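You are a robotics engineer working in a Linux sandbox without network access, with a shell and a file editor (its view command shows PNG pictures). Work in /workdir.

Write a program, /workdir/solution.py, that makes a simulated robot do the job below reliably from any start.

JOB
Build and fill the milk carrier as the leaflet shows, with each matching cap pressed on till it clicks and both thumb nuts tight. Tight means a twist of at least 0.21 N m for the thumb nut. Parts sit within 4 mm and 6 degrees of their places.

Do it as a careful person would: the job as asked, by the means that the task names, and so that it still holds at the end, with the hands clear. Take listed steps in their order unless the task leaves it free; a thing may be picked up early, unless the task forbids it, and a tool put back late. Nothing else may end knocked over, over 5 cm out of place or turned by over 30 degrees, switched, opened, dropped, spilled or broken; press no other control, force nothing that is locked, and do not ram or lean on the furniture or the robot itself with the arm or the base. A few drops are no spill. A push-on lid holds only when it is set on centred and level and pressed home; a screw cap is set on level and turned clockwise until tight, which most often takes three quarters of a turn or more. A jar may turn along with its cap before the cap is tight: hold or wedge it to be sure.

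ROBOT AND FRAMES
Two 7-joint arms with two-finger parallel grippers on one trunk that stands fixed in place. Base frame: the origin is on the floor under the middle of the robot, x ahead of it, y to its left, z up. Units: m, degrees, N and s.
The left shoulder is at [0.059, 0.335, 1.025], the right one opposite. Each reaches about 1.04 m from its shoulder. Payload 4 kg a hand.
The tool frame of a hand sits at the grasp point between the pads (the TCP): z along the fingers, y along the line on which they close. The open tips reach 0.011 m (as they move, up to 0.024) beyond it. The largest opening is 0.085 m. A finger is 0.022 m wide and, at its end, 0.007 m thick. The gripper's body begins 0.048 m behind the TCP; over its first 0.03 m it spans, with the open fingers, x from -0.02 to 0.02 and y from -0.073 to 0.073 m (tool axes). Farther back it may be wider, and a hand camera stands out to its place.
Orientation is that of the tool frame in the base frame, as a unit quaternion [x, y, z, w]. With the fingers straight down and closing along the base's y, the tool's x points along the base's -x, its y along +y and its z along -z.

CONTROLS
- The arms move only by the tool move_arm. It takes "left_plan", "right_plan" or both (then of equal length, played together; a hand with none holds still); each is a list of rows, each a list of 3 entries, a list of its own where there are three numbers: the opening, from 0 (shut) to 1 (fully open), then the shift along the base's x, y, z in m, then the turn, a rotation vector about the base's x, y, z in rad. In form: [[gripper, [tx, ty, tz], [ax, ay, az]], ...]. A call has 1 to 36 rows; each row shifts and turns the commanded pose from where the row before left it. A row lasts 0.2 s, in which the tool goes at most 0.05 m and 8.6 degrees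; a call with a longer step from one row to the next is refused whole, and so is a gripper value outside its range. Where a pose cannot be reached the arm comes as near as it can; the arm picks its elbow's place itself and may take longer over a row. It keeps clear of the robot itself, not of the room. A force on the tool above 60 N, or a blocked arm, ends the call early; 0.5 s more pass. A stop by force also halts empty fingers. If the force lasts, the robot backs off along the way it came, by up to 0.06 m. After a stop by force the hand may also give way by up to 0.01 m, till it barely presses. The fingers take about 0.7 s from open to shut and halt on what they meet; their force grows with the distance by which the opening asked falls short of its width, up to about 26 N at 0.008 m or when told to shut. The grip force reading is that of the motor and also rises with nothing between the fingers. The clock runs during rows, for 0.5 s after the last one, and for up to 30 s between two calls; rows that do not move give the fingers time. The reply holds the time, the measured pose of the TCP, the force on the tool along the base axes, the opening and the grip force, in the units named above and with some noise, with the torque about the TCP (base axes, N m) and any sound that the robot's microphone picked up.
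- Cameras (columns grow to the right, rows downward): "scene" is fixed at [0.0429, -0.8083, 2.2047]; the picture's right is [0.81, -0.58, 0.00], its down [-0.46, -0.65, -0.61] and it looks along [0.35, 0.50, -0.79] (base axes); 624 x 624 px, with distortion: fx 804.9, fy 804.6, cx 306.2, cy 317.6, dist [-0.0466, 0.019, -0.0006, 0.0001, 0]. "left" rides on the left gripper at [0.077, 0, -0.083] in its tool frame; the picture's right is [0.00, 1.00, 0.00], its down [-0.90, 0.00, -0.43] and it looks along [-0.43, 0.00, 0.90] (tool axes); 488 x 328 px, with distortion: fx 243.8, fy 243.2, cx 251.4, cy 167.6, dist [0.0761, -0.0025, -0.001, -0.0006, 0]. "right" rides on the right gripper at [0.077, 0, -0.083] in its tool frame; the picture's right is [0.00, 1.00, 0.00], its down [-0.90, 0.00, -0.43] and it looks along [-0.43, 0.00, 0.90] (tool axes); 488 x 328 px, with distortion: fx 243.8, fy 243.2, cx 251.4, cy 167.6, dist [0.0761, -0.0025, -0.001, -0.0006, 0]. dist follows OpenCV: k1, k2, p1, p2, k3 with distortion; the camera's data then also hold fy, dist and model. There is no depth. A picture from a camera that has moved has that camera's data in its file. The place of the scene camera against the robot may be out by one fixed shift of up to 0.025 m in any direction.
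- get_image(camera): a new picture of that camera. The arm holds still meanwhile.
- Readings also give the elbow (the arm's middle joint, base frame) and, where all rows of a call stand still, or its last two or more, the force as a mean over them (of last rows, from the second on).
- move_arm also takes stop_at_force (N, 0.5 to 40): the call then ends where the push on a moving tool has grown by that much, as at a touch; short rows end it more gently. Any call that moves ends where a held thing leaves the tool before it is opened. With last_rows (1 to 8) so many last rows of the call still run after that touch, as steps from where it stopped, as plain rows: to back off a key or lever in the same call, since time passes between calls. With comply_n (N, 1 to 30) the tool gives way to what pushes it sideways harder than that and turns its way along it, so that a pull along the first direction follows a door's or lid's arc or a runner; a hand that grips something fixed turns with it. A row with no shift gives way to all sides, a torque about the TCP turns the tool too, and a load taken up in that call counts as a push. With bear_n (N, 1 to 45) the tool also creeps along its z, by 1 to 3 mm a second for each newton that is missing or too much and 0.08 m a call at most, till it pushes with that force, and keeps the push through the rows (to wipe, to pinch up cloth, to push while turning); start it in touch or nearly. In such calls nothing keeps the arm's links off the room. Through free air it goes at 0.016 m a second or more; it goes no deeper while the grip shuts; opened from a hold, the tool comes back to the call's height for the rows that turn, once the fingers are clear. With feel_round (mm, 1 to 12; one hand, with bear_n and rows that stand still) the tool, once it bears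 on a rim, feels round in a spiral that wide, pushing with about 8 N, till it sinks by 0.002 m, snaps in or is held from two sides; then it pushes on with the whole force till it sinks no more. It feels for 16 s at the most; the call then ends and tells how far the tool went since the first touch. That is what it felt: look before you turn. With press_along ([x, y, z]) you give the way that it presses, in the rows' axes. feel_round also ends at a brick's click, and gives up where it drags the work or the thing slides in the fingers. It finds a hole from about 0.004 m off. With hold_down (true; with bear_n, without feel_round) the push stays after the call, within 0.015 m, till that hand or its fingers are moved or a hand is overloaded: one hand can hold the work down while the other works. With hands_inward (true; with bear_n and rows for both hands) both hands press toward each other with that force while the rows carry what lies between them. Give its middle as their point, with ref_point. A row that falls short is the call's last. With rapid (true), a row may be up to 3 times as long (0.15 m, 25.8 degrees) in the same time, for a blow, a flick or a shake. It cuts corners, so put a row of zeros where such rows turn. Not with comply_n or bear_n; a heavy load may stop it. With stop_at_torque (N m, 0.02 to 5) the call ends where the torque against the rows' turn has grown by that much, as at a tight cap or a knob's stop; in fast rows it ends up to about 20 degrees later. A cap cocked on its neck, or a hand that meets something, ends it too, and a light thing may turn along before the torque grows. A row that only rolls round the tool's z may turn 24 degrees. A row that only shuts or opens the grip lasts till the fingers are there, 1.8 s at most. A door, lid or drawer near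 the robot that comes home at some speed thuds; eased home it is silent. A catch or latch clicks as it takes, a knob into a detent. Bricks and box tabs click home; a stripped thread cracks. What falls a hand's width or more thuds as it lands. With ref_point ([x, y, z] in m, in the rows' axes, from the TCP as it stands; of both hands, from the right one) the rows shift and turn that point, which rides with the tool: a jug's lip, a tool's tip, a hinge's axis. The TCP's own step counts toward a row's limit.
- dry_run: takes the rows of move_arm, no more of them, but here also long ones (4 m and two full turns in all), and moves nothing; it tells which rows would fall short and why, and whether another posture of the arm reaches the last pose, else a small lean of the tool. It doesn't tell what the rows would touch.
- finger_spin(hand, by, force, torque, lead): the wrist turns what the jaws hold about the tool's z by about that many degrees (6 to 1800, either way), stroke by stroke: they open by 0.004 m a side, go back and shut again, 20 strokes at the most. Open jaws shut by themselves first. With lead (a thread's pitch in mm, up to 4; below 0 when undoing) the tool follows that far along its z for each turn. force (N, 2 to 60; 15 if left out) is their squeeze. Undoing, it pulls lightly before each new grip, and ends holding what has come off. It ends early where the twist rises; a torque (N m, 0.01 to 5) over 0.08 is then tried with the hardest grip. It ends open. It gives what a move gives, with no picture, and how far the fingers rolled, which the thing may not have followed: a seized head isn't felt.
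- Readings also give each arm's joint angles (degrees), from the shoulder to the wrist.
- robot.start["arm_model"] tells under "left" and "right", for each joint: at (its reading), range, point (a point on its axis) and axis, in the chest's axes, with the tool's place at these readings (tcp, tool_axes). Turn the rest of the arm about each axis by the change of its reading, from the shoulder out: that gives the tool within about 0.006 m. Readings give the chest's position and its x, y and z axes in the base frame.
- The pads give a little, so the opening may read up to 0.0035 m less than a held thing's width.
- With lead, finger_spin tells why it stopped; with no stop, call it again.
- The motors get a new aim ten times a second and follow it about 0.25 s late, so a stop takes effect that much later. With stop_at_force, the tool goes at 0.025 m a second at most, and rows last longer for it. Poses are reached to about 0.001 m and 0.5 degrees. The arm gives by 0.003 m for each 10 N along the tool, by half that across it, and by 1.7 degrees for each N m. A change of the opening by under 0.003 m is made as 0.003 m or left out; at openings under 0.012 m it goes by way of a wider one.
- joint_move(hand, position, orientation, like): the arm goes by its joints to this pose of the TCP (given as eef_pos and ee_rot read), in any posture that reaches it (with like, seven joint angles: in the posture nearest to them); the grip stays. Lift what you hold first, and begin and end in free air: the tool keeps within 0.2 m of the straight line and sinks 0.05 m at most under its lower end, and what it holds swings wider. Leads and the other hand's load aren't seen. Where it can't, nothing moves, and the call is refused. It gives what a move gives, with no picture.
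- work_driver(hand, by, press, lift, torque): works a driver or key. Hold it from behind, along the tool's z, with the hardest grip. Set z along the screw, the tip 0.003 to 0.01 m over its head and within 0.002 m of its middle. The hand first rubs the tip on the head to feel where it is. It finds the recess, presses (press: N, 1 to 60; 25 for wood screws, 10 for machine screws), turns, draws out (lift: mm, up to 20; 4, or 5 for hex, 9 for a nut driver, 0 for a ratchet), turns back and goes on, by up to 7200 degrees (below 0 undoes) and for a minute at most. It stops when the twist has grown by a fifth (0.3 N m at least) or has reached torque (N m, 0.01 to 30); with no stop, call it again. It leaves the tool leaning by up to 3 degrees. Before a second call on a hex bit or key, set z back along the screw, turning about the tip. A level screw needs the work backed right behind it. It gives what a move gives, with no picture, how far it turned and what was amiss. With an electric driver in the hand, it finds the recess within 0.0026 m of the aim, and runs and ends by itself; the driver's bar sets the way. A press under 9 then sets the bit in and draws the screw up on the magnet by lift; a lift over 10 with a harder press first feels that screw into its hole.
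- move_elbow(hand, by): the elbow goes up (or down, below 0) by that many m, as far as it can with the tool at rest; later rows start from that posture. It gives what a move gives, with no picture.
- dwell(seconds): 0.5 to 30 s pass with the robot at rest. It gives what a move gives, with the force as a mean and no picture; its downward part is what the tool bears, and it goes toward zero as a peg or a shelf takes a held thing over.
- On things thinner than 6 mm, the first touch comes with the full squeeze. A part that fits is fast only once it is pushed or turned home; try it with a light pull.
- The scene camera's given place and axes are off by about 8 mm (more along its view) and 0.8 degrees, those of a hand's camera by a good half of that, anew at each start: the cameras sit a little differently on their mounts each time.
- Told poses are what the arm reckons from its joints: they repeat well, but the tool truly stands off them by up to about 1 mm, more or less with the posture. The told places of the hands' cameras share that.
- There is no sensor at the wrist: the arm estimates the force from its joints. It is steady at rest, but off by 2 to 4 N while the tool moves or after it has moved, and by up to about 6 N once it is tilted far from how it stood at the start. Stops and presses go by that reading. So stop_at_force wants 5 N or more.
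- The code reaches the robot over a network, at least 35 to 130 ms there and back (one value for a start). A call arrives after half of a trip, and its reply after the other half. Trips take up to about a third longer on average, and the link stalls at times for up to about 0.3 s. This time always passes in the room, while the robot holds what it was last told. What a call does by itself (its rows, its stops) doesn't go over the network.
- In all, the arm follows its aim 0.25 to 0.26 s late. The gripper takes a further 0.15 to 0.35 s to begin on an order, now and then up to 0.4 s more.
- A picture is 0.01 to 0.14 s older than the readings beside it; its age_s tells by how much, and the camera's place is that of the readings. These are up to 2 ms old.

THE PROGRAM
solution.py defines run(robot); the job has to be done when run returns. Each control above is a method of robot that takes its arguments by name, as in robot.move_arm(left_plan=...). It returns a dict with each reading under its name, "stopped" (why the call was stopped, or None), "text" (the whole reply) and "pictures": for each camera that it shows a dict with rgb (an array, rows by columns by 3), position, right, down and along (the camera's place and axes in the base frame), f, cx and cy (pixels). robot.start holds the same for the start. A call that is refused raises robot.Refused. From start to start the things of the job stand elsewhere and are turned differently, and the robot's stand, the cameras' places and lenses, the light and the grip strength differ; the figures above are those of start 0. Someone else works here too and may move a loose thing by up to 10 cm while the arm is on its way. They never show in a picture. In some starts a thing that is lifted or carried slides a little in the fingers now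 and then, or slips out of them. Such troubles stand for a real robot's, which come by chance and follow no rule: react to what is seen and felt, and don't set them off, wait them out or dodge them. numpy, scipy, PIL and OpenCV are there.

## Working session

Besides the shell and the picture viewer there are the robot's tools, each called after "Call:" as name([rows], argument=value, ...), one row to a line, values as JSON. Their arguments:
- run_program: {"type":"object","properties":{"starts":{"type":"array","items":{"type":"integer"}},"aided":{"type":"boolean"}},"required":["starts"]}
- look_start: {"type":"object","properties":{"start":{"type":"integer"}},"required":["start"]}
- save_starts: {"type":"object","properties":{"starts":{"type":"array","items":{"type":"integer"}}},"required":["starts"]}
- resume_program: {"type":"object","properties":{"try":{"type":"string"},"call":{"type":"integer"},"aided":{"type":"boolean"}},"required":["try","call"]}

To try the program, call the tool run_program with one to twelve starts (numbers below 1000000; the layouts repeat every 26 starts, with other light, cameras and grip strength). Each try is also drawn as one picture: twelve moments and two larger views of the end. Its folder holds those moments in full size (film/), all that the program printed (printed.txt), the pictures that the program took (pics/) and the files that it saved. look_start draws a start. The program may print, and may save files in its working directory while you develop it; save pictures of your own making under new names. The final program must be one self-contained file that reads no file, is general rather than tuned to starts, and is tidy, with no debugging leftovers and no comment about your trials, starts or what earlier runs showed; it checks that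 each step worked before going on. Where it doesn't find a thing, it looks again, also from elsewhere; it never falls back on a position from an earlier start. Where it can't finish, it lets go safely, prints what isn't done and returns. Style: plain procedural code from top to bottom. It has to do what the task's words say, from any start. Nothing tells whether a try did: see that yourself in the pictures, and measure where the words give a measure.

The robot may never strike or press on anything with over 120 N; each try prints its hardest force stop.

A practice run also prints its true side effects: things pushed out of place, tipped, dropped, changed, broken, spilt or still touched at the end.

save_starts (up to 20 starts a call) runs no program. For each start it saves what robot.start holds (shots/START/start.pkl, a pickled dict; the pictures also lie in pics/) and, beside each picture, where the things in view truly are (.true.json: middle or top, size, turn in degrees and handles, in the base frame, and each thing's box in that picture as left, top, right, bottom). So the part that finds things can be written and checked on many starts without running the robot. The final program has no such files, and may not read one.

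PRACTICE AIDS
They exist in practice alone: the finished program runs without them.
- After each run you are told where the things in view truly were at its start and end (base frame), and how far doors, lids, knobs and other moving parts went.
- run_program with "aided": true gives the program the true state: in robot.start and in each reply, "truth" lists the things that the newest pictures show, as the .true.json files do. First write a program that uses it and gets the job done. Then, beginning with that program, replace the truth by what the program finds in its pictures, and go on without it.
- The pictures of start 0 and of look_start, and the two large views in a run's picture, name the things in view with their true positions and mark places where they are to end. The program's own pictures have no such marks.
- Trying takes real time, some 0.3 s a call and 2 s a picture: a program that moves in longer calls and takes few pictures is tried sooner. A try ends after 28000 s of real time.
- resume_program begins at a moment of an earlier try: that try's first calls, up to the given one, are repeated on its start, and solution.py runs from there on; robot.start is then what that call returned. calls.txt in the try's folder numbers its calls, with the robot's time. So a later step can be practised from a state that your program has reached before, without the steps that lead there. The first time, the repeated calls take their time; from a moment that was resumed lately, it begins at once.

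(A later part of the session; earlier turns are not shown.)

```bash
cd /workdir; cat src/d_plan.py src/e_look.py
```

```text
# ---------------------------------------------------------------- planning

# For each kind: its width between the pads, the room left on each side of it, the height of the finger tips on it,
# the places along it and the leans at which it may be held, and how far it is lifted straight up.
LEANS = np.arange(-40, 46, 5)
GRIPS = {"end board": (0.01, 0.005, 0.136, (-0.034, -0.029, 0.029, 0.034), np.arange(-30, 31, 3), 0.024),
         "long divider": (0.012, 0.004, 0.041, (-0.045, -0.036, -0.004, 0, 0.004, 0.036, 0.045), LEANS, 0.022),
         "side board": (0.008, 0.004, 0.05, np.arange(-0.04, 0.041, 0.01), LEANS, 0.022),
         "short divider": (0.006, 0.003, 0.041, (-0.03, -0.024, 0.024, 0.03), LEANS, 0.022),
         "block": (0.026, 0.006, 0.077, (0,), LEANS, 0.012),
         "bottle": (0.033, 0.007, 0.123, (0,), LEANS, 0.012),
         "cap": (0.04, 0.007, 0.003, (0,), LEANS, 0.012),
         "nut": (0.028, 0.007, 0.003, (0,), LEANS, 0.012),
         "floor": (0.006, 0.01, ROD_TOP - 0.022, (0,), LEANS, 0.0),
         "bar": (0.017, 0.004, 0.003, np.arange(-0.06, 0.061, 0.02), LEANS, 0.012)}
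CRUISE, HOVER, RAKE = TABLE + 0.16, 0.04, 0.07


def other(side):
    return SIDES[side == "left"]


def boxes_but(*names):
    return boxes_of([name for name in THINGS if name not in names])


def obstacles(side):
    """The boxes of the things that a hand doesn't hold, and of the other hand."""
    idle = HANDS[other(side)]
    return np.concatenate([boxes_but(HANDS[side]["holds"]), frame_of(idle["aim"]) @ hand_boxes(idle["opening"])])


def outline_of(side):
    """The boxes of a hand and of what it holds, in its tool frame."""
    hand = HANDS[side]
    if not hand["holds"]:
        return hand_boxes(hand["opening"])
    return np.concatenate([hand_boxes(GRIPS[THINGS[hand["holds"]]["kind"]][0]), hand["grip"] @ model_of(hand["holds"])["boxes"]])


def room(poses, outline, fixed, far=0.03):
    poses = np.atleast_2d(poses)
    return np.concatenate([[]] + [gaps(frames_of(poses[first:first + 200])[:, None] @ outline, fixed, far) for first in range(0, len(poses), 200)])


def lowest(poses, outline):
    boxes = frames_of(poses)[:, None] @ outline
    return (boxes[..., 2, 3] - np.abs(boxes[..., 2, :3]).sum(-1)).min(1)


def within_reach(side, pose):
    """The pose, leaned and shifted sideways as little as it takes to bring it well within reach."""
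    steps = np.diag([0.01, 0.01, 0, 0, 2 * DEG, 2 * DEG])
    for _ in range(60):
        trials = pose + np.vstack([np.zeros(6), steps, -steps])
        best = np.argmax(np.minimum(limits(side, trials) - 0.012, 0).sum(0))
        if best == 0:
            break
        pose = trials[best]
    return pose


def strain(side, path, outline, fixed):
    """By how much a path leaves the arm's reach or comes nearer to things than its ends make it."""
    poses = np.vstack([path[0], between(path, 0.012, 4 * DEG)])
    free, inside = room(poses, outline, fixed, 0.02), reach(side, poses)
    gone = np.concatenate([[0], np.cumsum(np.linalg.norm(np.diff(poses, axis=0) * [1, 1, 1, 0.05, 0.05, 0.05], axis=1))])
    needed = np.minimum(np.minimum(free[0] + 0.04 * gone, free[-1] + 0.04 * (gone[-1] - gone)), 0.02) - 0.002
    return np.maximum(needed - free, 0) + np.maximum(min(inside[0], inside[-1], 0) - 0.001 - inside, 0)


def route(side, goal):
    """Poses that lead a hand to the goal: up above the loose things, across and down again."""
    start, outline, fixed = HANDS[side]["aim"], outline_of(side), obstacles(side)
    corners = np.array([start, (start + goal) / 2, goal])
    if np.linalg.norm((goal - start)[:2]) < 0.04 or lowest(corners, outline).min() > CRUISE:
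        if not strain(side, [start, goal], outline, fixed).any():
            return [goal]
    best, least = None, np.inf
    for height in CRUISE + np.array([0, 0.045, 0.075, 0.11, 0.15]):
        via = corners
        for _ in range(2):
            via = np.array([within_reach(side, pose + UP * max(0, height - low)) for pose, low in zip(via, lowest(via, outline))])
        cost = strain(side, [start, *via, goal], outline, fixed).sum()
        if cost < least:
            best, least = via, cost
        if cost == 0:
            break
    dice = np.random.default_rng(1)
    for _ in range(400):
        if least == 0:
            break
        via = best + dice.normal(size=(3, 6)) * [0.02, 0.02, 0.02, 0.15, 0.06, 0.06] * dice.choice([0, 0, 0.3, 1, 2.5], (3, 1))
        cost = strain(side, [start, *via, goal], outline, fixed).sum() + np.maximum(CRUISE - 0.005 - lowest(via[1], outline)[0], 0)
        if cost < least:
            best, least = via, cost
    if strain(side, [start, *best, goal], outline, fixed).max() > 0.004:
        raise Trouble("no clear way for the " + side + " hand")
    return [*best, goal]


def tips_at(where, lean, opening):
    """The tool frame with the finger tips at this frame's origin, pointing down and leaning toward its x."""
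    return where @ frame(tilt=(0, -lean)) @ np.diag([1.0, -1, -1, 1]) @ frame(z=-tip_of(opening))


def grips_of(of_kind, leans=None):
    """Tool frames in the thing's own frame, and how awkward each is."""
    width, _, height, places, all_leans, _ = GRIPS[of_kind]
    flips = (0, np.pi) if KINDS[of_kind]["symmetry"] > np.pi else (0,)
    frames, costs = [], []
    for flip, place, lean in itertools.product(flips, places, (all_leans if leans is None else np.array(leans)) * DEG):
        tips = height + (0.011 if height < 0.01 else 0.004) * abs(np.sin(lean))
        frames.append(tips_at(frame(place, 0, tips, flip), lean, width))
        costs.append(0.006 * abs(lean - 5 * DEG) + 0.04 * abs(place))
    return np.array(frames), np.array(costs)


def turns_of(of_kind):
    """The turns about the upright after which a thing looks the same."""
    step = KINDS[of_kind]["symmetry"] or 15 * DEG
    return np.array([frame(yaw=yaw) for yaw in np.arange(0, 2 * np.pi - 0.01, step)])


def backed(where, distance):
    """Tool frames drawn back along their fingers."""
    return where @ frame(z=-distance)


def rate(side, of_kind, paths, release, fixed):
    """How well a hand can follow each path of tool frames with the thing, and open and draw back at its frame number `release`."""
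    width, spare = GRIPS[of_kind][:2]
    shape = paths.shape[:-3]
    paths = paths.reshape(-1, *paths.shape[-3:])
    frames = np.concatenate([paths, paths[:, [release]], backed(paths[:, [release]], 0.02), backed(paths[:, [release]], HOVER)], 1)
    poses = poses_of(side, frames).reshape(len(paths), -1, 6)
    inside = reach(side, poses.reshape(-1, 6)).reshape(len(paths), -1).min(1) - (np.ptp(poses[..., 3], axis=1) > np.pi)
    merit, good = np.full(len(paths), -np.inf), np.flatnonzero(inside > 0)
    if len(good):
        free = np.minimum(room(poses[good, :-3].reshape(-1, 6), hand_boxes(width), fixed, 0.01).reshape(len(good), -1).min(1),
                          room(poses[good, -3:].reshape(-1, 6), hand_boxes(width + 2 * spare), fixed, 0.01).reshape(len(good), -1).min(1))
        roll = np.abs(poses[good, 0, 3] - azimuth(side, poses[good, 0]))
        merit[good] = np.where(free > 0.0015, np.minimum(free, 0.007) + 0.25 * np.minimum(inside[good], 0.02) - 0.0006 * roll, -np.inf)
    return merit.reshape(shape)


def plan(of_kind, where, ways, fixed, leans=None):
    """The best hand and grip to take a thing and lead it along one of the ways (lists of its frames); None if there is none."""
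    (grips, costs), same = grips_of(of_kind, leans), turns_of(of_kind)
    starts = np.array([where, frame(z=GRIPS[of_kind][5]) @ where]) @ same[:, None]
    ways = np.concatenate([np.array(way) @ same[:, None] for way in ways])
    best = None
    for side in STATE["sides"]:
        taking = rate(side, of_kind, starts @ grips[:, None, None], 0, fixed)
        useful = np.flatnonzero(np.isfinite(taking.max(1)))
        if len(useful):
            giving = rate(side, of_kind, ways @ grips[useful, None, None], -1, fixed)
            merit = taking[useful].max(1) + giving.max(1) - costs[useful]
            i = np.argmax(merit)
            if merit[i] > (best["merit"] if best else -np.inf):
                turn = same[np.argmax(taking[useful[i]])]
                best = {"merit": merit[i], "side": side, "grip": turn @ grips[useful[i]],
                        "way": ways[np.argmax(giving[i])] @ np.linalg.inv(turn)}
    return best


def plan_seating(of_kind, where, seats, floor, fixed):
    """A plan that brings a part to one of the seats. A nut needs an upright hand, to be turned."""
    ways = [floor @ np.array(way) for seat in seats for way in ways_to(of_kind, seat)]
    return plan(of_kind, where, ways, fixed, (0,) if of_kind == "nut" else None)


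def ways_to(of_kind, seat):
    """The ways by which a part goes to its seat, as frames on the carrier's floor."""
    if of_kind == "end board":
        return [[seat @ frame(0, 0.02, 0.045), seat @ frame(z=0.017), seat]]
    if of_kind in ("long divider", "side board"):
        inward = frame(-0.45 * seat[0, 3], 0, 0.088)
        return [[inward @ seat @ frame(yaw=yaw), seat @ frame(z=0.082), seat] for yaw in (-28 * DEG, 28 * DEG)]
    return [[seat @ frame(z={"cap": 0.026, "bar": 0.048, "nut": 0.024}.get(of_kind, 0.085)), seat]]


BOTTLE_SEATS = [(x, y, "red" if x * y > 0 else "green") for x in (0.0355, -0.0355) for y in (0.0505, -0.0505)]
SEATS = {"end board": [frame(0, -0.091), frame(0, 0.091, yaw=np.pi)],
         "long divider": [frame(yaw=90 * DEG)],
         "side board": [frame(x, yaw=90 * DEG) for x in (0.069, -0.069)],
         "short divider": [frame(0, y) for y in (-0.018, 0.018)],
         "block": [frame(x) for x in (0.0355, -0.0355)],
         "bottle": [frame(x, y) for x, y, _ in BOTTLE_SEATS],
         "cap": [frame(x, y, 0.128) for x, y, _ in BOTTLE_SEATS],
         "bar": [frame(z=0.16, yaw=90 * DEG)],
         "nut": [frame(0, y, 0.1815) for y in (-ROD, ROD)]}


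# ---------------------------------------------------------------- going places and looking

def is_held(side, name):
    return -0.005 < reading(side, "opening") - GRIPS[THINGS[name]["kind"]][0] < 0.008 and reading(side, "opening") > 0.002


def check_held(side):
    name = HANDS[side]["holds"]
    if name and not is_held(side, name):
        HANDS[side]["holds"] = None
        raise Dropped(name)


def go(side, goal, opening=None):
    """Travel to a pose through free air."""
    if opening is not None:
        HANDS[side]["opening"] = opening
    for _ in range(3):
        path = [pose for pose in route(side, goal) for _ in range(2)]
        stopped = move(side, *path, step=0.03 if HANDS[side]["holds"] else 0.045)
        check_held(side)
        if not stopped:
            if not HANDS[side]["holds"]:
                HANDS[side]["aim"] = goal + 0.3 * (pose_of(side, tool(side), goal[3]) - goal)
            return
        move(side, within_reach(side, HANDS[side]["aim"] + 0.02 * UP), step=0.01)
    raise Trouble(f"the {side} arm was held up: {stopped}")


def parking(side):
    heading = azimuth(side, HANDS[side]["home"])
    return np.array([*(HANDS[side]["shoulder"][:2] + 0.38 * np.array([np.cos(heading), np.sin(heading)])), 1.1, heading, 0, -15 * DEG])


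def park(side):
    if np.abs(HANDS[side]["aim"] - parking(side)).max() > 0.02:
        go(side, parking(side))


def travel(side, goal, opening=None):
    park(other(side))
    go(side, goal, opening)


def viewpoint(side, target, distance, heading, roll, lean, needed):
    """The pose nearest to the wanted one from which a hand's camera looks at the target, and how far off it is."""
    options = np.array(list(itertools.product(np.arange(0, 0.2, 0.025), np.array([0, -30, 30, -60, 60]) * DEG,
                                              np.array([0, -45, 45, -90, 90]) * DEG, np.arange(-30, 41, 5) * DEG)))
    frames = np.tile(np.eye(4), (len(options), 1, 1))
    frames[:, :3, :3] = Rotation.from_euler("ZYZ", [heading, -lean, roll] + options[:, [1, 3, 2]] * [1, -1, 1]).as_matrix() @ DOWN
    eyes = target - (distance + options[:, :1]) * (frames[:, :3, :3] @ CAMERA_AXES[:, 2])
    frames[:, :3, 3] = eyes - frames[:, :3, :3] @ CAMERA_AT
    poses, costs = poses_of(side, frames), np.abs(options) @ [6, 1, 1, 1.5]
    outline, fixed = outline_of(side), boxes_but(HANDS[side]["holds"])
    good = (reach(side, poses) > 0.004) & (lowest(poses, outline) > STATE["ceiling"])
    for i in sorted(np.flatnonzero(good), key=costs.__getitem__)[:300]:
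        if room(poses[i], outline, fixed)[0] > 0.025 and not (needed and hidden(eyes[i], target[None], boxes_of(needed), 0.004)[0]):
            return poses[i], costs[i]
    return None, np.inf


def watch(target, distance, heading=None, roll=0.0, lean=26 * DEG, sides=None, past=()):
    """A list with a view of the target, past the named things, from the hand that does it best; empty if none can."""
    options = []
    for side in sides or STATE["sides"]:
        pose, cost = viewpoint(side, target, distance, azimuth(side, target) if heading is None else heading, roll, lean, list(past))
        options.append((cost + np.linalg.norm(target - HANDS[side]["shoulder"]), side, pose))
    _, side, pose = min(options, key=lambda option: option[0])
    if pose is None:
        return []
    travel(side, pose, None if HANDS[side]["holds"] else 0.0)
    return [snap(side)]


def by_distance(point, sides=SIDES):
    return sorted(sides, key=lambda side: np.linalg.norm(point[:3] - HANDS[side]["shoulder"]))


def learn_grey(views):
    for side in {view["camera"] for view in views}:
        STATE[side + " grey"] = table_grey([view for view in views if view["camera"] == side])
    for view in views:
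        view.pop("colours", None)


def find_floor():
    """Look where the scene camera is aimed, and then around there, for the carrier's floor."""
    scene = STATE["robot"].start["pictures"]["scene"]
    position, along = np.array(scene["position"]), np.array(scene["along"])
    middle = position + along * (TABLE - position[2]) / along[2]
    ahead, views = frame(*middle, np.arctan2(middle[1], middle[0])), []
    for offset in ((0, 0), (-0.05, -0.15), (-0.05, 0.15), (0.1, 0), (0, -0.3)):
        target = placed(ahead, [*offset, 0])
        views += watch(target, 0.45, sides=by_distance(target)[:1])
        found = search("floor", 1, views[-2:], target, 0.4, span=0.012, least=1.2, step=0.01)
        if found:
            flip = abs(wrapped(yaw_of(found[0]) - yaw_of(ahead))) > np.pi / 2
            add_thing("floor", "floor", found[0] @ frame(yaw=np.pi * flip))
            return views
    raise Trouble("the carrier's floor was not found")


def find_fixed(of_kind, views, middle, radius, **options):
    """Find a large thing, with more views of where it should be if these don't show it."""
    for distance, roll in ((0.45, 0), (0.5, 40 * DEG), (0.5, -40 * DEG), (None, None)):
        found = search(of_kind, 1, views, middle, radius, span=0.012, least=0.85, **options)
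        if found:
            return add_thing(of_kind, of_kind, found[0])
        views += watch(middle, distance, roll=roll) if distance else []
    raise Trouble(f"the {of_kind} was not found")


def find_loose(views):
    """Add the loose things that are still missing and that the views show. Returns whether all are known."""
    middle = placed(THINGS["table"]["at"], [0.25, -0.55, 0])
    for of_kind, count in LOOSE.items():
        missing = [name for name in (f"{of_kind} {k + 1}" for k in range(count)) if name not in THINGS]
        for name, where in zip(missing, search(of_kind, len(missing), views, middle, 0.62, least=1.35) if missing else []):
            add_thing(name, of_kind, where)
            if of_kind in ("bottle", "cap"):
                THINGS[name]["paint"] = paint_of(name, views)
                if not THINGS[name]["paint"]:
                    del THINGS[name]
    return sum(thing["kind"] in LOOSE for thing in THINGS.values()) == sum(LOOSE.values())


def survey():
    """Find everything on the table, and learn how the hands' cameras sit."""
    STATE.update(ceiling=TABLE + 0.25, sides=SIDES)
    for side in SIDES:
        move(side, np.array([*HANDS[side]["aim"][:2], 1.1, *HANDS[side]["aim"][3:]]), parking(side), opening=0.0)
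    views = find_floor()
    middle = THINGS["floor"]["at"][:3, 3]
    STATE["sides"] = [side for side in SIDES if np.linalg.norm(middle - HANDS[side]["shoulder"]) < 0.92] or by_distance(middle)[:1]
    for side, (roll, lean) in itertools.product(STATE["sides"], ((-80, 15), (0, 26), (80, 15))):
        views += watch(middle, 0.36, roll=roll * DEG, lean=lean * DEG, sides=[side])
    views = [view for view in views if view["camera"] in STATE["sides"]]
    learn_grey(views)
    calibrate(views)
    find_fixed("rack", views, middle, 0.45, step=0.008)
    for name, of_kind, y, z in RACK:
        add_thing(name, of_kind, THINGS["rack"]["at"] @ frame(0, y, z), "rack")
    away = THINGS["rack"]["at"][:3, 3] - middle
    ahead = frame(*middle[:2], TABLE, np.arctan2(-away[0], away[1]))
    for y in (0.12, 0.36):
        views += watch(placed(ahead, [-0.1, y, 0]), 0.45, yaw_of(ahead))
    find_fixed("table", views, placed(ahead, [-0.22, 0.58, 0]), 0.25, step=0.012, yaws=yaw_of(ahead) + np.arange(-24, 25, 1.5) * DEG)
    table = THINGS["table"]["at"]
    for x, y, lean in ((0.14, -0.12, 26), (0.3, -0.15, 35), (0.3, -0.5, 35), (0.1, -0.6, 26), (0.3, -0.85, 35), (0.1, -0.9, 26)):
        views += watch(placed(table, [x, y, 0]), 0.45, yaw_of(table), lean=lean * DEG)
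    learn_grey(views)
    find_fixed("leaflet", views, placed(ahead, [0.22, 0, 0]), 0.25, step=0.008, yaws=yaw_of(table) + np.arange(-30, 31, 2) * DEG)
    align("rack", views, 0.003)
    STATE.update(ceiling=CRUISE, survey=views)
    for roll in (50 * DEG, -50 * DEG, None):
        if find_loose(views):
            return
        for x, y in itertools.product((0.12, 0.35), (-0.12, -0.4, -0.7, -0.95)) if roll else ():
            views += watch(placed(table, [x, y, 0]), 0.4, roll=roll)
    raise Trouble("some of the parts were not found")


def colour_fit(name, views):
    """How well the colours at a loose thing's place fit it; None where too little of that place is in view."""
    model, where = model_of(name), THINGS[name]["at"]
    hits, shown = probe(views, [cover_map(view, movables([name])) for view in views], model["probes"],
                        np.array([[*where[:3, 3], yaw_of(where)]]), not model["symmetry"])
    weights = (shown[0] > 0) * model["probes"][:, 4]
    return (hits[0] / np.maximum(shown[0], 1)) @ weights / weights.sum() if weights.sum() > 0.75 else None


def find_again(name, views):
    """Look for a loose thing that isn't where it was: near there first, then farther off."""
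    thing = THINGS.pop(name)
    middle, views = np.array([*thing["at"][:2, 3], TABLE]), list(views)
    for roll, radius in ((0, 0.15), (60, 0.15), (-60, 0.3), (0, 0.6)):
        views += watch(middle, 0.25 + 0.4 * radius, roll=roll * DEG)
        for where in search(thing["kind"], 2, views, middle, radius, least=1.35):
            THINGS[name] = dict(thing, at=where)
            if "paint" not in thing or paint_of(name, views) == thing["paint"]:
                return
            del THINGS[name]
    raise Trouble(f"the {thing['kind']} was not found again")


def loose_things():
    held = [hand["holds"] for hand in HANDS.values()]
    return [name for name, thing in THINGS.items() if thing["kind"] in LOOSE and not thing["on"] and name not in held]


def refresh(views):
    """Find the loose things again that the views show to have left their places. Returns whether there were any."""
    gone = [name for name in loose_things() if (colour_fit(name, views) or 1) < 0.5]
    for name in gone:
        find_again(name, views)
    return bool(gone)


def locate(name, views):
    """Take a thing's exact place from the views. Returns whether they show it there."""
    before = THINGS[name]["at"]
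    for span in (0.003, 0.012):
        if align(name, views, span)[0] > 0.5:
            return True
        set_frame(name, before)
    return False
```

```bash
cd /workdir; cat src/f_handle.py
```

```text
# ---------------------------------------------------------------- taking and putting down

def apart(first, second):
    """The distance and the angle between two frames."""
    step = np.linalg.inv(first) @ second
    return np.linalg.norm(step[:3, 3]), np.linalg.norm(cv2.Rodrigues(step[:3, :3])[0])


def aim_at(side, where):
    """The pose for a tool frame near the hand's present one."""
    return pose_of(side, where, HANDS[side]["aim"][3])


def close_in(name, side, grip):
    """Bring the open hand over the thing, looking on the way. Returns whether the thing is still where it was."""
    width, spare = GRIPS[THINGS[name]["kind"]][:2]
    before = THINGS[name]["at"]
    hover = pose_of(side, backed(before @ grip, HOVER))
    rise = CRUISE + 0.01 - lowest(hover, hand_boxes(width))[0]
    if rise > 0.02:
        travel(side, within_reach(side, hover + rise * UP), width + 2 * spare)
        if refresh([snap(side)]):
            return False
    travel(side, hover, width + 2 * spare)
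    views = [snap(side)]
    if not locate(THINGS[name]["on"] or name, views):
        if THINGS[name]["kind"] in LOOSE:
            find_again(name, views)
        return False
    shift, turn = apart(before, THINGS[name]["at"])
    return shift < 0.006 and turn < 6 * DEG


def between_pads(side, name, planned):
    """A thing's frame in the tool frame, once the pads have centred and squared it."""
    grip = np.linalg.inv(tool(side)) @ THINGS[name]["at"]
    square = np.eye(4)
    square[:3, :3] = cv2.Rodrigues(np.cross(grip[:3, :3] @ planned[:3, 1], [0, 1, 0]))[0]
    grip = square @ grip
    return frame(y=-placed(grip, planned[:3, 3])[1]) @ grip


def let_go(side, of_kind):
    """Open the fingers a little and draw the hand back along them."""
    width, spare = GRIPS[of_kind][:2]
    HANDS[side]["holds"] = None
    move(side, opening=max(width + 2 * spare, 0.0125), rest=2)
    move(side, aim_at(side, backed(frame_of(HANDS[side]["aim"]), HOVER)), step=0.01, rest=1)


def take(name, chosen):
    """Pick a thing up as planned. Returns whether it is in the hand."""
    side, grip, of_kind = chosen["side"], chosen["grip"], THINGS[name]["kind"]
    if not close_in(name, side, grip):
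        return False
    at = THINGS[name]["at"] @ grip
    stopped = move(side, aim_at(side, backed(at, 0.8 * HOVER)), aim_at(side, at), step=0.005, rest=1, stop_at_force=8)
    if not stopped:
        move(side, opening=0.0, rest=2)
    if stopped or not is_held(side, name):
        let_go(side, of_kind)
        return False
    HANDS[side].update(holds=name, grip=between_pads(side, name, grip))
    THINGS[name]["on"] = None
    move(side, HANDS[side]["aim"] + GRIPS[of_kind][5] * UP, step=0.005, stop_at_force=20)
    check_held(side)
    return True


def holding_at(side, where):
    """The pose that brings the held thing to this frame."""
    return pose_of(side, where @ np.linalg.inv(HANDS[side]["grip"]))


def look_at_load(side, view):
    """Take from the view whether the held thing has slid along the fingers or turned between the pads.

    Of the flat boards and the bar the camera sees only the top, which doesn't tell; they right themselves as they go in.
    """
    name, hand = HANDS[side]["holds"], HANDS[side]
    seen = None if THINGS[name]["kind"] in PLAIN else trace(dict(view, rim=-30), name, 0.001)
    if not seen:
        return
    lever = max(0.03, 0.6 * np.linalg.norm(hand["grip"][:3, 3]))
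    slips = np.array(list(itertools.product(np.arange(-20, 35) * 0.0005, np.arange(-0.25, 0.25, 0.0005 / lever), np.arange(-2, 3) * 0.0005)))
    steps = np.tile(np.eye(4), (len(slips), 1, 1))
    steps[:, :3, :3] = Rotation.from_rotvec(slips[:, 1:2] * [0, 1, 0]).as_matrix()
    steps[:, :3, 3] = slips[:, [2, 1, 0]] * [1, 0, 1] + [0, 0, 0.012] - 0.012 * steps[:, :3, 2]
    points = placed(hand["grip"], seen["points"])
    moves = np.array([shifts(seen, view["tool"] @ step @ hand["grip"]) for step in (frame(z=0.002), frame(tilt=(0, 0.002 / lever)))])
    weights = np.minimum(np.abs(moves).max(0) / 2, 1) ** 2
    if THINGS[name]["kind"] == "end board":
        weights *= np.abs(seen["normal"][:, 1]) > 0.7
    use = weights > 0.1
    merit = np.concatenate([edge_match(view, view["tool"] @ some, points[use], seen["normal"][use], weights[use]) for some in np.array_split(steps, 20)])
    sizes = np.abs(slips * [1, lever, 1])
    best = np.argmax(merit - np.minimum(sizes[:, :2], 0.003).sum(1) * 30 - sizes @ [3, 3, 30])
    if sizes[best, :2].max() > 0.0017 and merit[best] > merit[sizes[:, :2].max(1) < 0.0006].max() + 0.16:
        hand["grip"] = steps[best] @ hand["grip"]
        THINGS[name]["at"] = view["tool"] @ hand["grip"]


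def put_down(side, spot):
    name = HANDS[side]["holds"]
    travel(side, holding_at(side, frame(z=0.025) @ spot))
    look_at_load(side, snap(side))
    move(side, holding_at(side, frame(z=0.008) @ spot), step=0.005, stop_at_force=8)
    move(side, holding_at(side, frame(z=-0.0015) @ spot), step=0.002, stop_at_force=8)
    let_go(side, THINGS[name]["kind"])
    THINGS[name]["at"] = spot
    views = [snap(side)]
    if not locate(name, views):
        find_again(name, views)


def recover(name, side):
    """Find a thing again that has left the fingers."""
    let_go(side, THINGS[name]["kind"])
    if THINGS[name]["kind"] not in LOOSE:
        raise Trouble(f"the {THINGS[name]['kind']} fell")
    find_again(name, [snap(side)])


def finished(floor):
    """The boxes of the carrier with all its boards, standing there."""
    boards = [seat @ KINDS[of_kind]["boxes"] for of_kind, seats in SEATS.items() if of_kind not in LOOSE for seat in seats]
    return floor @ np.concatenate([KINDS["floor"]["boxes"], *boards])


def surroundings(floor):
    """The boxes of the fixed things and of the carrier, once it is built there."""
    return np.concatenate([boxes_of(["table", "leaflet", "rack"]), finished(floor)])


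def free_spots(name, keep_clear):
    """Places on the open table for a loose thing, those with room around them and near the arms first."""
    model, table, views = model_of(name), THINGS["table"]["at"], STATE["survey"]
    yaws = np.arange(0, model["symmetry"] or 0.1, 30 * DEG)
    spots = np.array([table @ frame(x, -y, 0, yaw) for x in np.arange(0.04, 0.4, 0.02) for y in np.arange(0.08, 1.1, 0.02) for yaw in yaws])
    distance = np.min([np.linalg.norm(spots[:, :2, 3] - HANDS[side]["shoulder"][:2], axis=1) for side in STATE["sides"]], axis=0)
    spots, distance = spots[distance < 0.82], distance[distance < 0.82]
    around = np.abs(model["boxes"][0, [0, 1], [0, 1]]).max() if not model["symmetry"] else model["boxes"][0, [0, 1], [0, 1]]
    hits, shown = probe(views, [cover_map(view, []) for view in views], probes((GREY, oblong(*(around + np.full(2, 0.02))), 0)),
                        np.column_stack([spots[:, :3, 3], np.arctan2(spots[:, 1, 0], spots[:, 0, 0])]), False)
    inside = np.linalg.inv(table) @ spots @ model["boxes"][0]
    on_table = ((hits > 0.3 * shown).all(1) | (inside[:, 1, 3] > -0.7)) & (inside[:, 0, 3] - np.abs(inside[:, 0, :3]).sum(1) > 0.015)
    spots, distance = spots[on_table], distance[on_table]
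    fixed = np.concatenate([boxes_but(name, "table"), boxes_of(["table"])[:1], keep_clear])
    free = np.concatenate([gaps(spots[first:first + 300, None] @ model["boxes"][:4], fixed, 0.07) for first in range(0, len(spots), 300)])
    merit = free - 0.25 * np.maximum(np.abs(distance - 0.56) - 0.1, 0) - 0.02 * np.linalg.norm(spots[:, :2, 3] - THINGS[name]["at"][:2, 3], axis=1)
    return [spots[i] for i in np.argsort(-merit) if free[i] > 0.015]


def set_aside(name, floor, keep_clear=NOTHING, depth=0):
    """Move a loose thing to a spot from which it can go into the carrier, once that stands at `floor`."""
    of_kind = THINGS[name]["kind"]
    for _ in range(5):
        where, chosen = THINGS[name]["at"], None
        if plan(of_kind, where, [[where]], boxes_but(name)):
            for spot in free_spots(name, np.concatenate([finished(floor), keep_clear]))[:120:2]:
                chosen = plan(of_kind, where, [[frame(z=0.025) @ spot, spot]], boxes_but(name))
                if chosen and plan_seating(of_kind, spot, SEATS[of_kind], floor, surroundings(floor)):
                    break
                chosen = None
        try:
            if chosen and take(name, chosen):
                return put_down(chosen["side"], chosen["way"][-1])
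        except Dropped:
            recover(name, chosen["side"])
        if not chosen:
            near = [other_name for other_name in loose_things() if other_name != name and gaps(boxes_of([name])[None], boxes_of([other_name]), 0.08)[0] < 0.08]
            if not near or depth > 1:
                break
            set_aside(max(near, key=lambda n: np.ptp(model_of(n)["edges"][:, 2]) - apart(where, THINGS[n]["at"])[0]), floor, keep_clear, depth + 1)
    raise Trouble(f"the {of_kind} could not be moved to a better place")


# ---------------------------------------------------------------- making room to work

def drawn(where, pivot, distance):
    """The bar's frame once its middle is drawn so far along its y, about a pivot on its axis."""
    return where @ frame(pivot) @ frame(yaw=-distance / pivot) @ frame(-pivot)


def rake_path(side, frames, fixed):
    """Poses that bring the open fingers down behind the bar and draw it through the frames; None if there is no room."""
    best, most = None, 0.0015
    frames = [frames[0] @ frame(y=-0.006), *frames, frames[-1] @ frame(y=-0.004)]
    for place, first, last in itertools.product((0, -0.02, 0.02), np.arange(10, 46, 5) * DEG, np.arange(0, 41, 10) * DEG):
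        stops = []
        for where, lean in zip(frames, (first, *np.linspace(first, last, len(frames) - 2), last)):
            behind = 0.0085 + 0.011 * np.tan(lean) + 0.011 * np.cos(lean)
            stops.append(tips_at(where @ frame(place, -behind, 0.004 + 0.011 * np.sin(lean), -90 * DEG), lean, RAKE))
        path = poses_of(side, np.array([backed(stops[0], HOVER), *stops, backed(stops[-1], HOVER)]))
        inside = reach(side, path).min()
        if inside > 0.002:
            merit = min(room(path, hand_boxes(RAKE), fixed, 0.004).min(), inside) - 0.001 * first - 0.01 * abs(place)
            if merit > most:
                best, most = path, merit
    return best


def ease_of_bar(where, later):
    """How well the bar can be taken from there."""
    chosen = plan_seating("bar", where, SEATS["bar"], THINGS["floor"]["at"], later) or plan("bar", where, [[where]], later)
    return chosen["merit"] if chosen else -1.0


def draw_in(name, later):
    """Where the bar lies too far off to be taken, draw it nearer with the open fingers."""
    for _ in range(6):
        if THINGS[name]["at"][:2, 1] @ THINGS[name]["at"][:2, 3] > 0:
            THINGS[name]["at"] = THINGS[name]["at"] @ frame(yaw=np.pi)
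        where, options = THINGS[name]["at"], []
        present = ease_of_bar(where, later)
        if present > 0.01:
            return
        for pivot in (10, 0.25, -0.25, 0.12, -0.12):
            for distance in np.arange(0.01, min(0.2, 0.6 * abs(pivot)), 0.01):
                frames = np.array([drawn(where, pivot, part) for part in np.linspace(0, distance, 6)])
                swept = frames @ KINDS["bar"]["boxes"][0]
                if gaps(swept[None, -1:], later[2:])[0] < 0.004:
                    break
                in_way = [each for each in loose_things() if each != name and gaps(boxes_of([each])[None], swept)[0] < 0.012]
                ease = ease_of_bar(frames[-1], later)
                options.append((ease - 0.02 * distance - 0.003 * len(in_way), frames, swept, in_way))
                if ease > 0.015:
                    break
        for merit, frames, swept, in_way in sorted(options, key=lambda option: -option[0])[:12]:
            if merit < present + 0.002 and present > 0:
                return
            paths = {side: rake_path(side, frames, boxes_but(name, *in_way)) for side in STATE["sides"]}
            side = next((side for side in by_distance(frames[-1, :3, 3], paths) if paths[side] is not None), None)
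            if side:
                break
        else:
            return
        if in_way:
            set_aside(in_way[0], THINGS["floor"]["at"], swept)
            continue
        travel(side, paths[side][0], RAKE)
        views = [snap(side)]
        if locate(name, views) and apart(where, THINGS[name]["at"])[0] < 0.004:
            move(side, *paths[side][1:-1], step=0.005, turn=3 * DEG, stop_at_force=10)
            move(side, aim_at(side, backed(frame_of(HANDS[side]["aim"]), HOVER)), step=0.01, rest=1)
            THINGS[name]["at"], views = frames[-1], [snap(side)]
        if not locate(name, views):
            find_again(name, views)


def is_workable(floor):
    """Whether the arms reach every seat of the boards and nuts with the floor standing there."""
    for of_kind in ("end board", "side board", "nut"):
        for seat in SEATS[of_kind]:
            sources = [floor @ seat] if of_kind == "nut" else [THINGS["rack"]["at"] @ frame(0, y, z) for _, k, y, z in RACK if k == of_kind]
            chosen = plan_seating(of_kind, sources[0], [seat], floor, NOTHING)
            if not chosen or chosen["merit"] < 0.014:
                return False
    return True


def working_place():
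    """Where the floor is to stand: where it is, or else near the table's front edge, beside the rack."""
    floor, table = THINGS["floor"]["at"], THINGS["table"]["at"]
    if is_workable(floor):
        return floor
    beside = (np.linalg.inv(table) @ THINGS["rack"]["at"])[1, 3] - 0.2
    places = [table @ frame(0.12, beside - shift, 0.016, 4 * DEG) for shift in np.arange(0, 0.12, 0.005)]
    return next(place for place in places if gaps((place @ KINDS["floor"]["boxes"])[None], boxes_of(["rack"]))[0] > 0.02)


def floor_path(goal, count):
    start = THINGS["floor"]["at"]
    turn = wrapped(yaw_of(goal) - yaw_of(start))
    return np.array([frame(*(start[:3, 3] + t * (goal - start)[:3, 3]), yaw_of(start) + t * turn) for t in np.linspace(0, 1, count)])


def shift_floor(goal):
    """Take the floor by its two rods and carry it to the goal, just above the table."""
    views = watch(THINGS["floor"]["at"][:3, 3], 0.33)
    if refresh(views) or not locate("floor", views):
        return
    grips, costs = grips_of("floor")
    path, holds = floor_path(goal, 28), {}
    for side, y in zip(SIDES, (ROD, -ROD)):
        options = np.concatenate([frame(0, y, 0, yaw) @ grips for yaw in (0, np.pi / 6, -np.pi / 6)])
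        merit = rate(side, "floor", path[[0, -1]] @ options[:, None], 0, boxes_but(*members("floor"))) - np.tile(costs, 3)
        if not np.isfinite(merit.max()):
            raise Trouble("the rods of the floor are out of reach")
        holds[side] = options[np.argmax(merit)]
    for side in by_distance(HANDS["left"]["aim"]):
        go(side, pose_of(side, backed(path[0] @ holds[side], HOVER)), 0.026)
    if locate("floor", [snap(side) for side in SIDES]) and apart(path[0], THINGS["floor"]["at"])[0] < 0.006:
        path = floor_path(goal, 28)
        stopped = [move(side, aim_at(side, path[0] @ holds[side]), step=0.005, stop_at_force=8) for side in SIDES]
        if not any(stopped):
            for side in SIDES:
                HANDS[side]["opening"] = 0.0
            play({side: np.tile(HANDS[side]["aim"], (6, 1)) for side in SIDES})
            if all(is_held(side, "floor") for side in SIDES):
                lifted = np.array([frame(z=0.003) @ path[0], *(frame(z=0.006) @ path), frame(z=0.003) @ path[-1], path[-1], path[-1]])
                play({side: np.vstack([HANDS[side]["aim"], poses_of(side, lifted @ holds[side])]) for side in SIDES}, stop_at_force=25)
                left, right = (placed(tool(side) @ np.linalg.inv(holds[side]), [0, y, 0]) for side, y in zip(SIDES, (ROD, -ROD)))
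                set_frame("floor", frame(*(left + right)[:2] / 2, TABLE + 0.016, np.arctan2((right - left)[0], (left - right)[1])))
        for side in SIDES:
            let_go(side, "floor")
        locate("floor", [snap(side) for side in SIDES])


def make_room():
    """Move the floor to where the arms can work on it, and move the loose things that would be out of their reach."""
    goal = working_place()
    for _ in range(4):
        if apart(goal, THINGS["floor"]["at"])[0] < 0.008:
            break
        swept = floor_path(goal, 6) @ KINDS["floor"]["boxes"][0]
        for name in loose_things():
            if gaps(boxes_of([name])[None], swept)[0] < 0.012:
                set_aside(name, goal, swept)
        shift_floor(goal)
    floor = THINGS["floor"]["at"]
    later = np.concatenate([surroundings(floor), [floor @ box(-0.055, 0.055, -0.07, 0.07, 0, 0.145)]])
    for name in loose_things():
        of_kind, where = THINGS[name]["kind"], THINGS[name]["at"]
        if of_kind == "bar":
            draw_in(name, later)
        elif not plan(of_kind, where, [[where]], later, np.arange(-30, 31, 5)):
            set_aside(name, floor)
```

```bash
cd /workdir; cat src/g_build.py; cat dev/head.py dev/hooks.py; cat solution.py
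```

```text
# ---------------------------------------------------------------- building

TAPS = [(0, 0), (0, 0.8), (0, -0.8), (1.3, 0), (-1.3, 0), (0, 1.6), (0, -1.6), (1.3, 0.8), (-1.3, -0.8), (1.3, -0.8), (-1.3, 0.8),
        (2.6, 0), (-2.6, 0), (0, 2.4), (0, -2.4)]


def held_at(side):
    return THINGS[HANDS[side]["holds"]]["at"]


def steer(side, where):
    """Bring the held part to this frame, going by the arm's readings."""
    for _ in range(4):
        now = held_at(side)
        shift, turn = where[:3, 3] - now[:3, 3], apart(now, where)[1]
        if np.linalg.norm(shift * [1, 1, 0.3]) < 0.00045 and turn < 0.45 * DEG:
            return
        aim, step = HANDS[side]["aim"], where @ np.linalg.inv(now) if turn > 0.3 * DEG else frame(*shift)
        share = 1.0 if np.linalg.norm(shift) > 0.002 else 0.6
        if move(side, aim + share * (aim_at(side, step @ frame_of(aim)) - aim), step=0.004, turn=3 * DEG, stop_at_force=8):
            return


def line_up(side, base, where):
    """Hold the part at this frame on the base, going by what the camera sees of both."""
    views = [snap(side)]
    look_at_load(side, views[0])
    if not locate(base, views):
        raise Trouble(f"the {THINGS[base]['kind']} is not where it was")
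    steer(side, THINGS[base]["at"] @ where)


def height_over(side, seat):
    return held_at(side)[2, 3] - seat[2, 3]


def lower(side, seat, height, force=8):
    """Lower the held part to this height over its seat. Returns the height that it came to."""
    move(side, HANDS[side]["aim"] - UP * (height_over(side, seat) - height), step=0.004, rest=1, stop_at_force=force)
    check_held(side)
    return height_over(side, seat)


def tap_in(side, seat, goal, slack):
    """Lower the held part to a height over its seat, and feel for the way by light taps where it catches."""
    caught, tap = lower(side, seat, goal - 0.001), 0
    while caught > goal + slack:
        if tap == len(TAPS):
            return False
        move(side, HANDS[side]["aim"] + 0.003 * UP, step=0.003)
        steer(side, seat @ frame(*np.array(TAPS[tap]) / 1000, caught + 0.002))
        height = lower(side, seat, goal - 0.001, 8 if tap else 14)
        caught, tap = (height, 0) if height < caught - 0.0025 else (caught, tap + 1)
    return True


def push_home(side, seat):
    if not tap_in(side, seat, 0.0, 0.006 if THINGS[HANDS[side]["holds"]]["kind"] in ("end board", "nut") else 0.012):
        return False
    lower(side, seat, -0.012, 10)
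    return True


def clicked():
    return "snap" in str(STATE["reply"].get("heard"))


def press_on(side, seat):
    """Set the held cap on its bottle and press it. Returns whether it clicked."""
    lower(side, seat, -0.004)
    if not clicked():
        lower(side, seat, -0.02, 35)
    return clicked()


def spin(side, name, degrees, torque):
    """Turn the nut between the fingers. Returns whether the twist rose to the torque."""
    HANDS[side].update(holds=None, opening=0.042)
    reply = take_reply(STATE["robot"].finger_spin(hand=side, by=degrees, force=15, torque=torque, lead=1.0))
    HANDS[side]["aim"] = read_pose(side)
    height = (np.linalg.inv(THINGS["floor"]["at"]) @ THINGS[name]["at"])[2, 3]
    THINGS[name]["at"] = frame(z=-min(reply["fingers rolled"] / 360000, height - 0.176)) @ THINGS[name]["at"]
    return "torque asked" in str(reply["stopped"])


def tighten(name):
    """Run a started nut down and make it tight."""
    where = THINGS[name]["at"]
    chosen = plan("nut", where, [[where]], boxes_but(name, "floor"), (0,))
    side = chosen["side"]
    travel(side, pose_of(side, backed(where @ chosen["grip"], HOVER)), 0.042)
    locate("floor", [snap(side)])
    move(side, aim_at(side, THINGS[name]["at"] @ chosen["grip"] @ frame(z=-0.001)), step=0.005, rest=1, stop_at_force=8)
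    tight = any(spin(side, name, 1080, 0.3) for _ in range(3))
    let_go(side, "nut")
    snap(side)
    return tight


def insert(side, base, way):
    """Lead the held part along its way on the base and make it fast. Returns whether it got there."""
    of_kind = THINGS[HANDS[side]["holds"]]["kind"]
    line_up(side, base, way[0])
    for where in way[1:-1]:
        move(side, holding_at(side, THINGS[base]["at"] @ where), step=0.004, turn=4 * DEG, stop_at_force=8)
        check_held(side)
        line_up(side, base, where)
    if of_kind == "short divider":
        if not tap_in(side, THINGS[base]["at"] @ way[-1], 0.04, 0.01):
            return False
        line_up(side, base, way[-1] @ frame(z=0.039))
    return (press_on if of_kind == "cap" else push_home)(side, THINGS[base]["at"] @ way[-1])


def withdraw(side, base, way):
    """Lift the held part back along its way."""
    for where in THINGS[base]["at"] @ way[-2::-1]:
        if where[2, 3] > held_at(side)[2, 3]:
            move(side, HANDS[side]["aim"] + UP * (where - held_at(side))[2, 3], step=0.004, stop_at_force=25)
            move(side, holding_at(side, where), step=0.004, turn=4 * DEG, stop_at_force=8)
    check_held(side)


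def bring(name, side, base, way):
    """Put the held part in its place and let it go. Returns whether it is there."""
    of_kind = THINGS[name]["kind"]
    travel(side, holding_at(side, THINGS[base]["at"] @ way[0]))
    for _ in range(3):
        if insert(side, base, way):
            THINGS[name].update(on="floor", at=THINGS[base]["at"] @ way[-1])
            if of_kind == "nut":
                spin(side, name, 1440, 0.08)
            let_go(side, of_kind)
            views = [snap(side)]
            locate("floor", views)
            locate(name, views)
            return True
        withdraw(side, base, way)
    raise Trouble(f"the {of_kind} would not go in")


def seat_part(of_kind, seat, paint=None, base="floor"):
    """Bring a part of this kind, and of this colour, to its seat on the base."""
    for _ in range(10):
        names = [name for name, thing in THINGS.items() if thing["kind"] == of_kind and thing["on"] != "floor" and thing.get("paint") == paint]
        where = THINGS[base]["at"]
        options = [(plan_seating(of_kind, THINGS[name]["at"], [seat], where, boxes_but(name)), name) for name in names]
        chosen, name = max(options, key=lambda option: option[0]["merit"] if option[0] else -np.inf)
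        try:
            if chosen:
                if take(name, chosen) and bring(name, chosen["side"], base, np.linalg.inv(where) @ chosen["way"]):
                    return name
            elif of_kind not in LOOSE:
                break
            elif of_kind == "bar" and not plan(of_kind, THINGS[name]["at"], [[THINGS[name]["at"]]], boxes_but(name)):
                draw_in(name, boxes_but(name))
            else:
                set_aside(name, THINGS["floor"]["at"])
        except Dropped:
            recover(name, chosen["side"])
    raise Trouble(f"the {of_kind} could not be seated")


def steps():
    for of_kind in ("end board", "long divider", "side board", "short divider", "block"):
        for seat in SEATS[of_kind]:
            yield of_kind, seat
    for x, y, paint in BOTTLE_SEATS:
        yield "bottle", frame(x, y), paint
    for name in [name for name, thing in THINGS.items() if thing["kind"] == "bottle"]:
        yield "cap", frame(z=0.128), THINGS[name]["paint"], name
    for of_kind in ("bar", "nut"):
        for seat in SEATS[of_kind]:
            yield of_kind, seat


def build():
    for step in itertools.islice(steps(), len(members("floor")) - 1, None):
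        seat_part(*step)
    first, second = sorted((name for name in THINGS if name.startswith("nut")), key=lambda name: -apart(tool("left"), THINGS[name]["at"])[0])
    for name in (second, first, second):
        log("TIGHT", name, tighten(name))
import glob
for _f in sorted(glob.glob('/workdir/src/*.py'))+['/workdir/dev/hooks.py']: exec(compile(open(_f).read(),_f,'exec'))
# development hooks, exec'd after src in the same namespace
import time,pickle,os,sys,traceback
np.set_printoptions(precision=4,suppress=True,linewidth=200)
LOG=open('log.txt','w',buffering=1)
CALLS=[0];PICS=[0];VIEWS=[]
def log(*a): print(f"[{CALLS[0]} t{STATE['reply'].get('clock',0):.0f} p{PICS[0]}]",*a,file=LOG)
def r3(x,n=1): return np.round(np.asarray(x,float),n).tolist()
def fr(f): return f"{r3(f[:3,3]*1000)} rot{r3(Rotation.from_matrix(f[:3,:3]).as_rotvec()/DEG)}"
class Spy:
    def __init__(s,r): s._r=r;s.start=r.start;s.Refused=r.Refused
    def __getattr__(s,n):
        f=getattr(s._r,n)
        def g(**k):
            t=time.time();rep=f(**k);CALLS[0]+=1
            if n=='get_image': PICS[0]+=1
            else:
                opts={a:b for a,b in k.items() if 'plan' not in a};sides=[h for h in SIDES if h+'_plan' in k or k.get('hand')==h]
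                extra={a:b for a,b in rep.items() if not a.startswith(('left','right','chest')) and a not in('text','pictures','truth','clock','stopped')}
                for h in sides:
                    w=''
                    if 'table' in THINGS: w=f"wall {-placed(np.linalg.inv(THINGS['table']['at']),rep[h+'_elbow'])[1]:.2f}"
                    print(f"   [{CALLS[0]} t{rep['clock']:.0f}] {n} {h} {len(k.get(h+'_plan',[]))} {opts} pos{r3(np.array(rep[h+'_eef_pos'])*1000)} F{r3(rep[h+'_ft_force'])} op{rep[h+'_opening']*1000:.1f} j7 {rep[h+'_joint angles'][6]} ez{rep[h+'_elbow'][2]:.2f} {w} {(rep['stopped'] or '')[:75]} {({a:b for a,b in extra.items() if not a.startswith('stopped')}) or ''}",file=LOG)
            if 'truth' in rep: STATE['truth']=rep['truth']
            return rep
        return g
def overlay(v,names=None,z=2):
    im=cv2.resize(np.clip(v['image'][:,:,::-1]*1.2,0,255).astype(np.uint8),None,fx=z,fy=z,interpolation=cv2.INTER_CUBIC)
    for n in names or THINGS:
        s=trace(v,n,0.001)
        if not s: continue
        pl,w=peaks(s,np.zeros(len(s['pixels'])),1.5)
        for p,a,b in zip(s['pixels'],pl,w):
            cv2.circle(im,tuple((((p+.5)*z-.5)*16).astype(int).tolist()),14,(0,255,0) if b>.3 and abs(a)<.8 else (255,0,255),-1,cv2.LINE_AA,4)
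    return im
def state(full=False):
    import copy
    return copy.deepcopy({'things':THINGS,'hands':HANDS,'state':{k:v for k,v in STATE.items() if k not in('robot','reply') and (full or k!='survey')},'calls':CALLS[0],'pics':PICS[0]})
def checkpoint(tag=''):
    os.makedirs('ck',exist_ok=True);pickle.dump(state(True),open(f'ck/{CALLS[0]}.pkl','wb'));log('CHECKPOINT',CALLS[0],tag)
def restore(robot,path):
    c=pickle.load(open(path,'rb'));STATE.clear();STATE.update(c['state'],robot=robot,reply=robot.start);THINGS.clear();THINGS.update(c['things']);HANDS.update(c['hands']);CALLS[0]=c['calls'];PICS[0]=c['pics']
_snap=snap
def snap(camera):
    v=_snap(camera);v['n']=PICS[0];os.makedirs('v',exist_ok=True)
    pickle.dump((dict(v,image=v['image'].astype(np.uint8)),state()),open(f"v/{PICS[0]}.pkl",'wb'));return v
def wrap(name,before=None,after=None):
    if name not in globals(): return
    f=globals()[name]
    def g(*a,**k):
        c=before(*a,**k) if before else None;t=time.process_time()
        r=f(*a,**k)
        if after: after(r,c,time.process_time()-t,*a,**k)
        return r
    globals()[name]=g
def _al(r,c,t,name,views,span,*a,**k):
    if a and len(a[0])==1: return
    if name!='trial' and len(views)<3 and STATE.get('ceiling')==CRUISE: log('align',name,[v.get('n') for v in views],span,'share %.2f'%r[0],'sig',r3(r[1]*1000,2),'d',fr(np.linalg.inv(c)@THINGS[name]['at']))
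wrap('align',lambda name,*a,**k:THINGS[name]['at'].copy(),_al)
wrap('search',None,lambda r,c,t,k,n,*a,**kw:log('search',k,n,[r3(w[:2,3]*1000,0) for w in r],'%.1fs'%t))
wrap('plan',None,lambda r,c,t,n,*a,**kw:CPU.update(plan=CPU.get('plan',0)+t))
CPU={}
wrap('take',lambda n,r:log('TAKE',n,r['side'],round(r['merit']*1000,1),'grip',fr(r['grip']),'to',fr(r['way'][-1])),lambda r,*a:log('took',r))
wrap('set_aside',lambda n,*a,**k:log('SET ASIDE',n),lambda *a,**k:checkpoint_here('aside'))
wrap('find_again',lambda n,*a:log('FIND AGAIN',n))
wrap('shift_floor',lambda g:log('SLIDE',fr(g)))
wrap('route',None,lambda r,c,t,*a:log('route %.1fs'%t) if t>1.5 else 0)
wrap('calibrate',None,lambda r,c,t,*a:log('mounts',[r3(HANDS[s]['mount']*1000) for s in SIDES]))
def truth_errors():
    out=[]
    for t in STATE.get('truth',STATE['robot'].start.get('truth',[])):
        for key,k in (('floor','floor'),('end b','end board'),('side b','side board'),('long','long divider'),('short','short divider'),('block','block'),('bottle','bottle'),('bar','bar'),('nut','nut')):
            if key in t['name']:
                c=[(placed(T['at'],[0,0.003 if k=='end board' else 0,0])[:2]-t['centre'][:2])*1000 for T in THINGS.values() if T['kind']==k]
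                out.append(round(float(min(np.linalg.norm(c,axis=1))),1) if c else None)
    return out

def checkpoint_here(tag=''):
    take_reply(STATE['robot'].dwell(seconds=0.5));checkpoint(tag)
def guarded(f,*a):
    try: f(*a);return True
    except Exception: print(traceback.format_exc()[-80:]);log(traceback.format_exc().strip().split("\n")[-1]);open("trace.txt","w").write(traceback.format_exc());checkpoint_here('failed');snap('scene')
wrap('seat_part',lambda k,s,*a:log('SEAT',k,fr(s)),lambda r,c,t,k,*a:checkpoint_here('seated '+k))
wrap('lower',None,lambda r,c,t,side,seat,*a:log('part',fr(np.linalg.inv(seat)@held_at(side))))
wrap('steer',None,lambda r,c,t,side,w:log('steered',fr(np.linalg.inv(w)@held_at(side))))

def _ll(r,c,t,side,view):
    d=np.linalg.inv(c)@HANDS[side]['grip']
    if np.abs(d-np.eye(4)).max()>1e-6: log('SLID',HANDS[side]['holds'],fr(d))
wrap('look_at_load',lambda side,v:HANDS[side]['grip'].copy(),_ll)

def _rec(name,side):
    log('DROPPED',name,fr(THINGS[name]['at']),'floor',fr(THINGS['floor']['at']),STATE['reply'].get('heard'));print('DROP',name,CALLS[0]);checkpoint_here('dropped');snap('scene');snap(side)
wrap('recover',_rec)
wrap('withdraw',lambda *a:(log('WITHDRAW'),print('WD',CALLS[0])))
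wrap('find_again',lambda n,*a:print('FA',n,CALLS[0]))
exec(open('/workdir/dev/head.py').read())
def run(robot):
    robot=Spy(robot);begin(robot)
    if robot.start.get('clock',0)>1:
        restore(robot,open('/workdir/dev/resume.txt').read().strip());guarded(build)
    else:
        guarded(survey) and (checkpoint_here('survey') or guarded(make_room)) and (checkpoint_here('room') or guarded(build))
    print(CALLS,PICS,round(time.process_time()),CPU)
```

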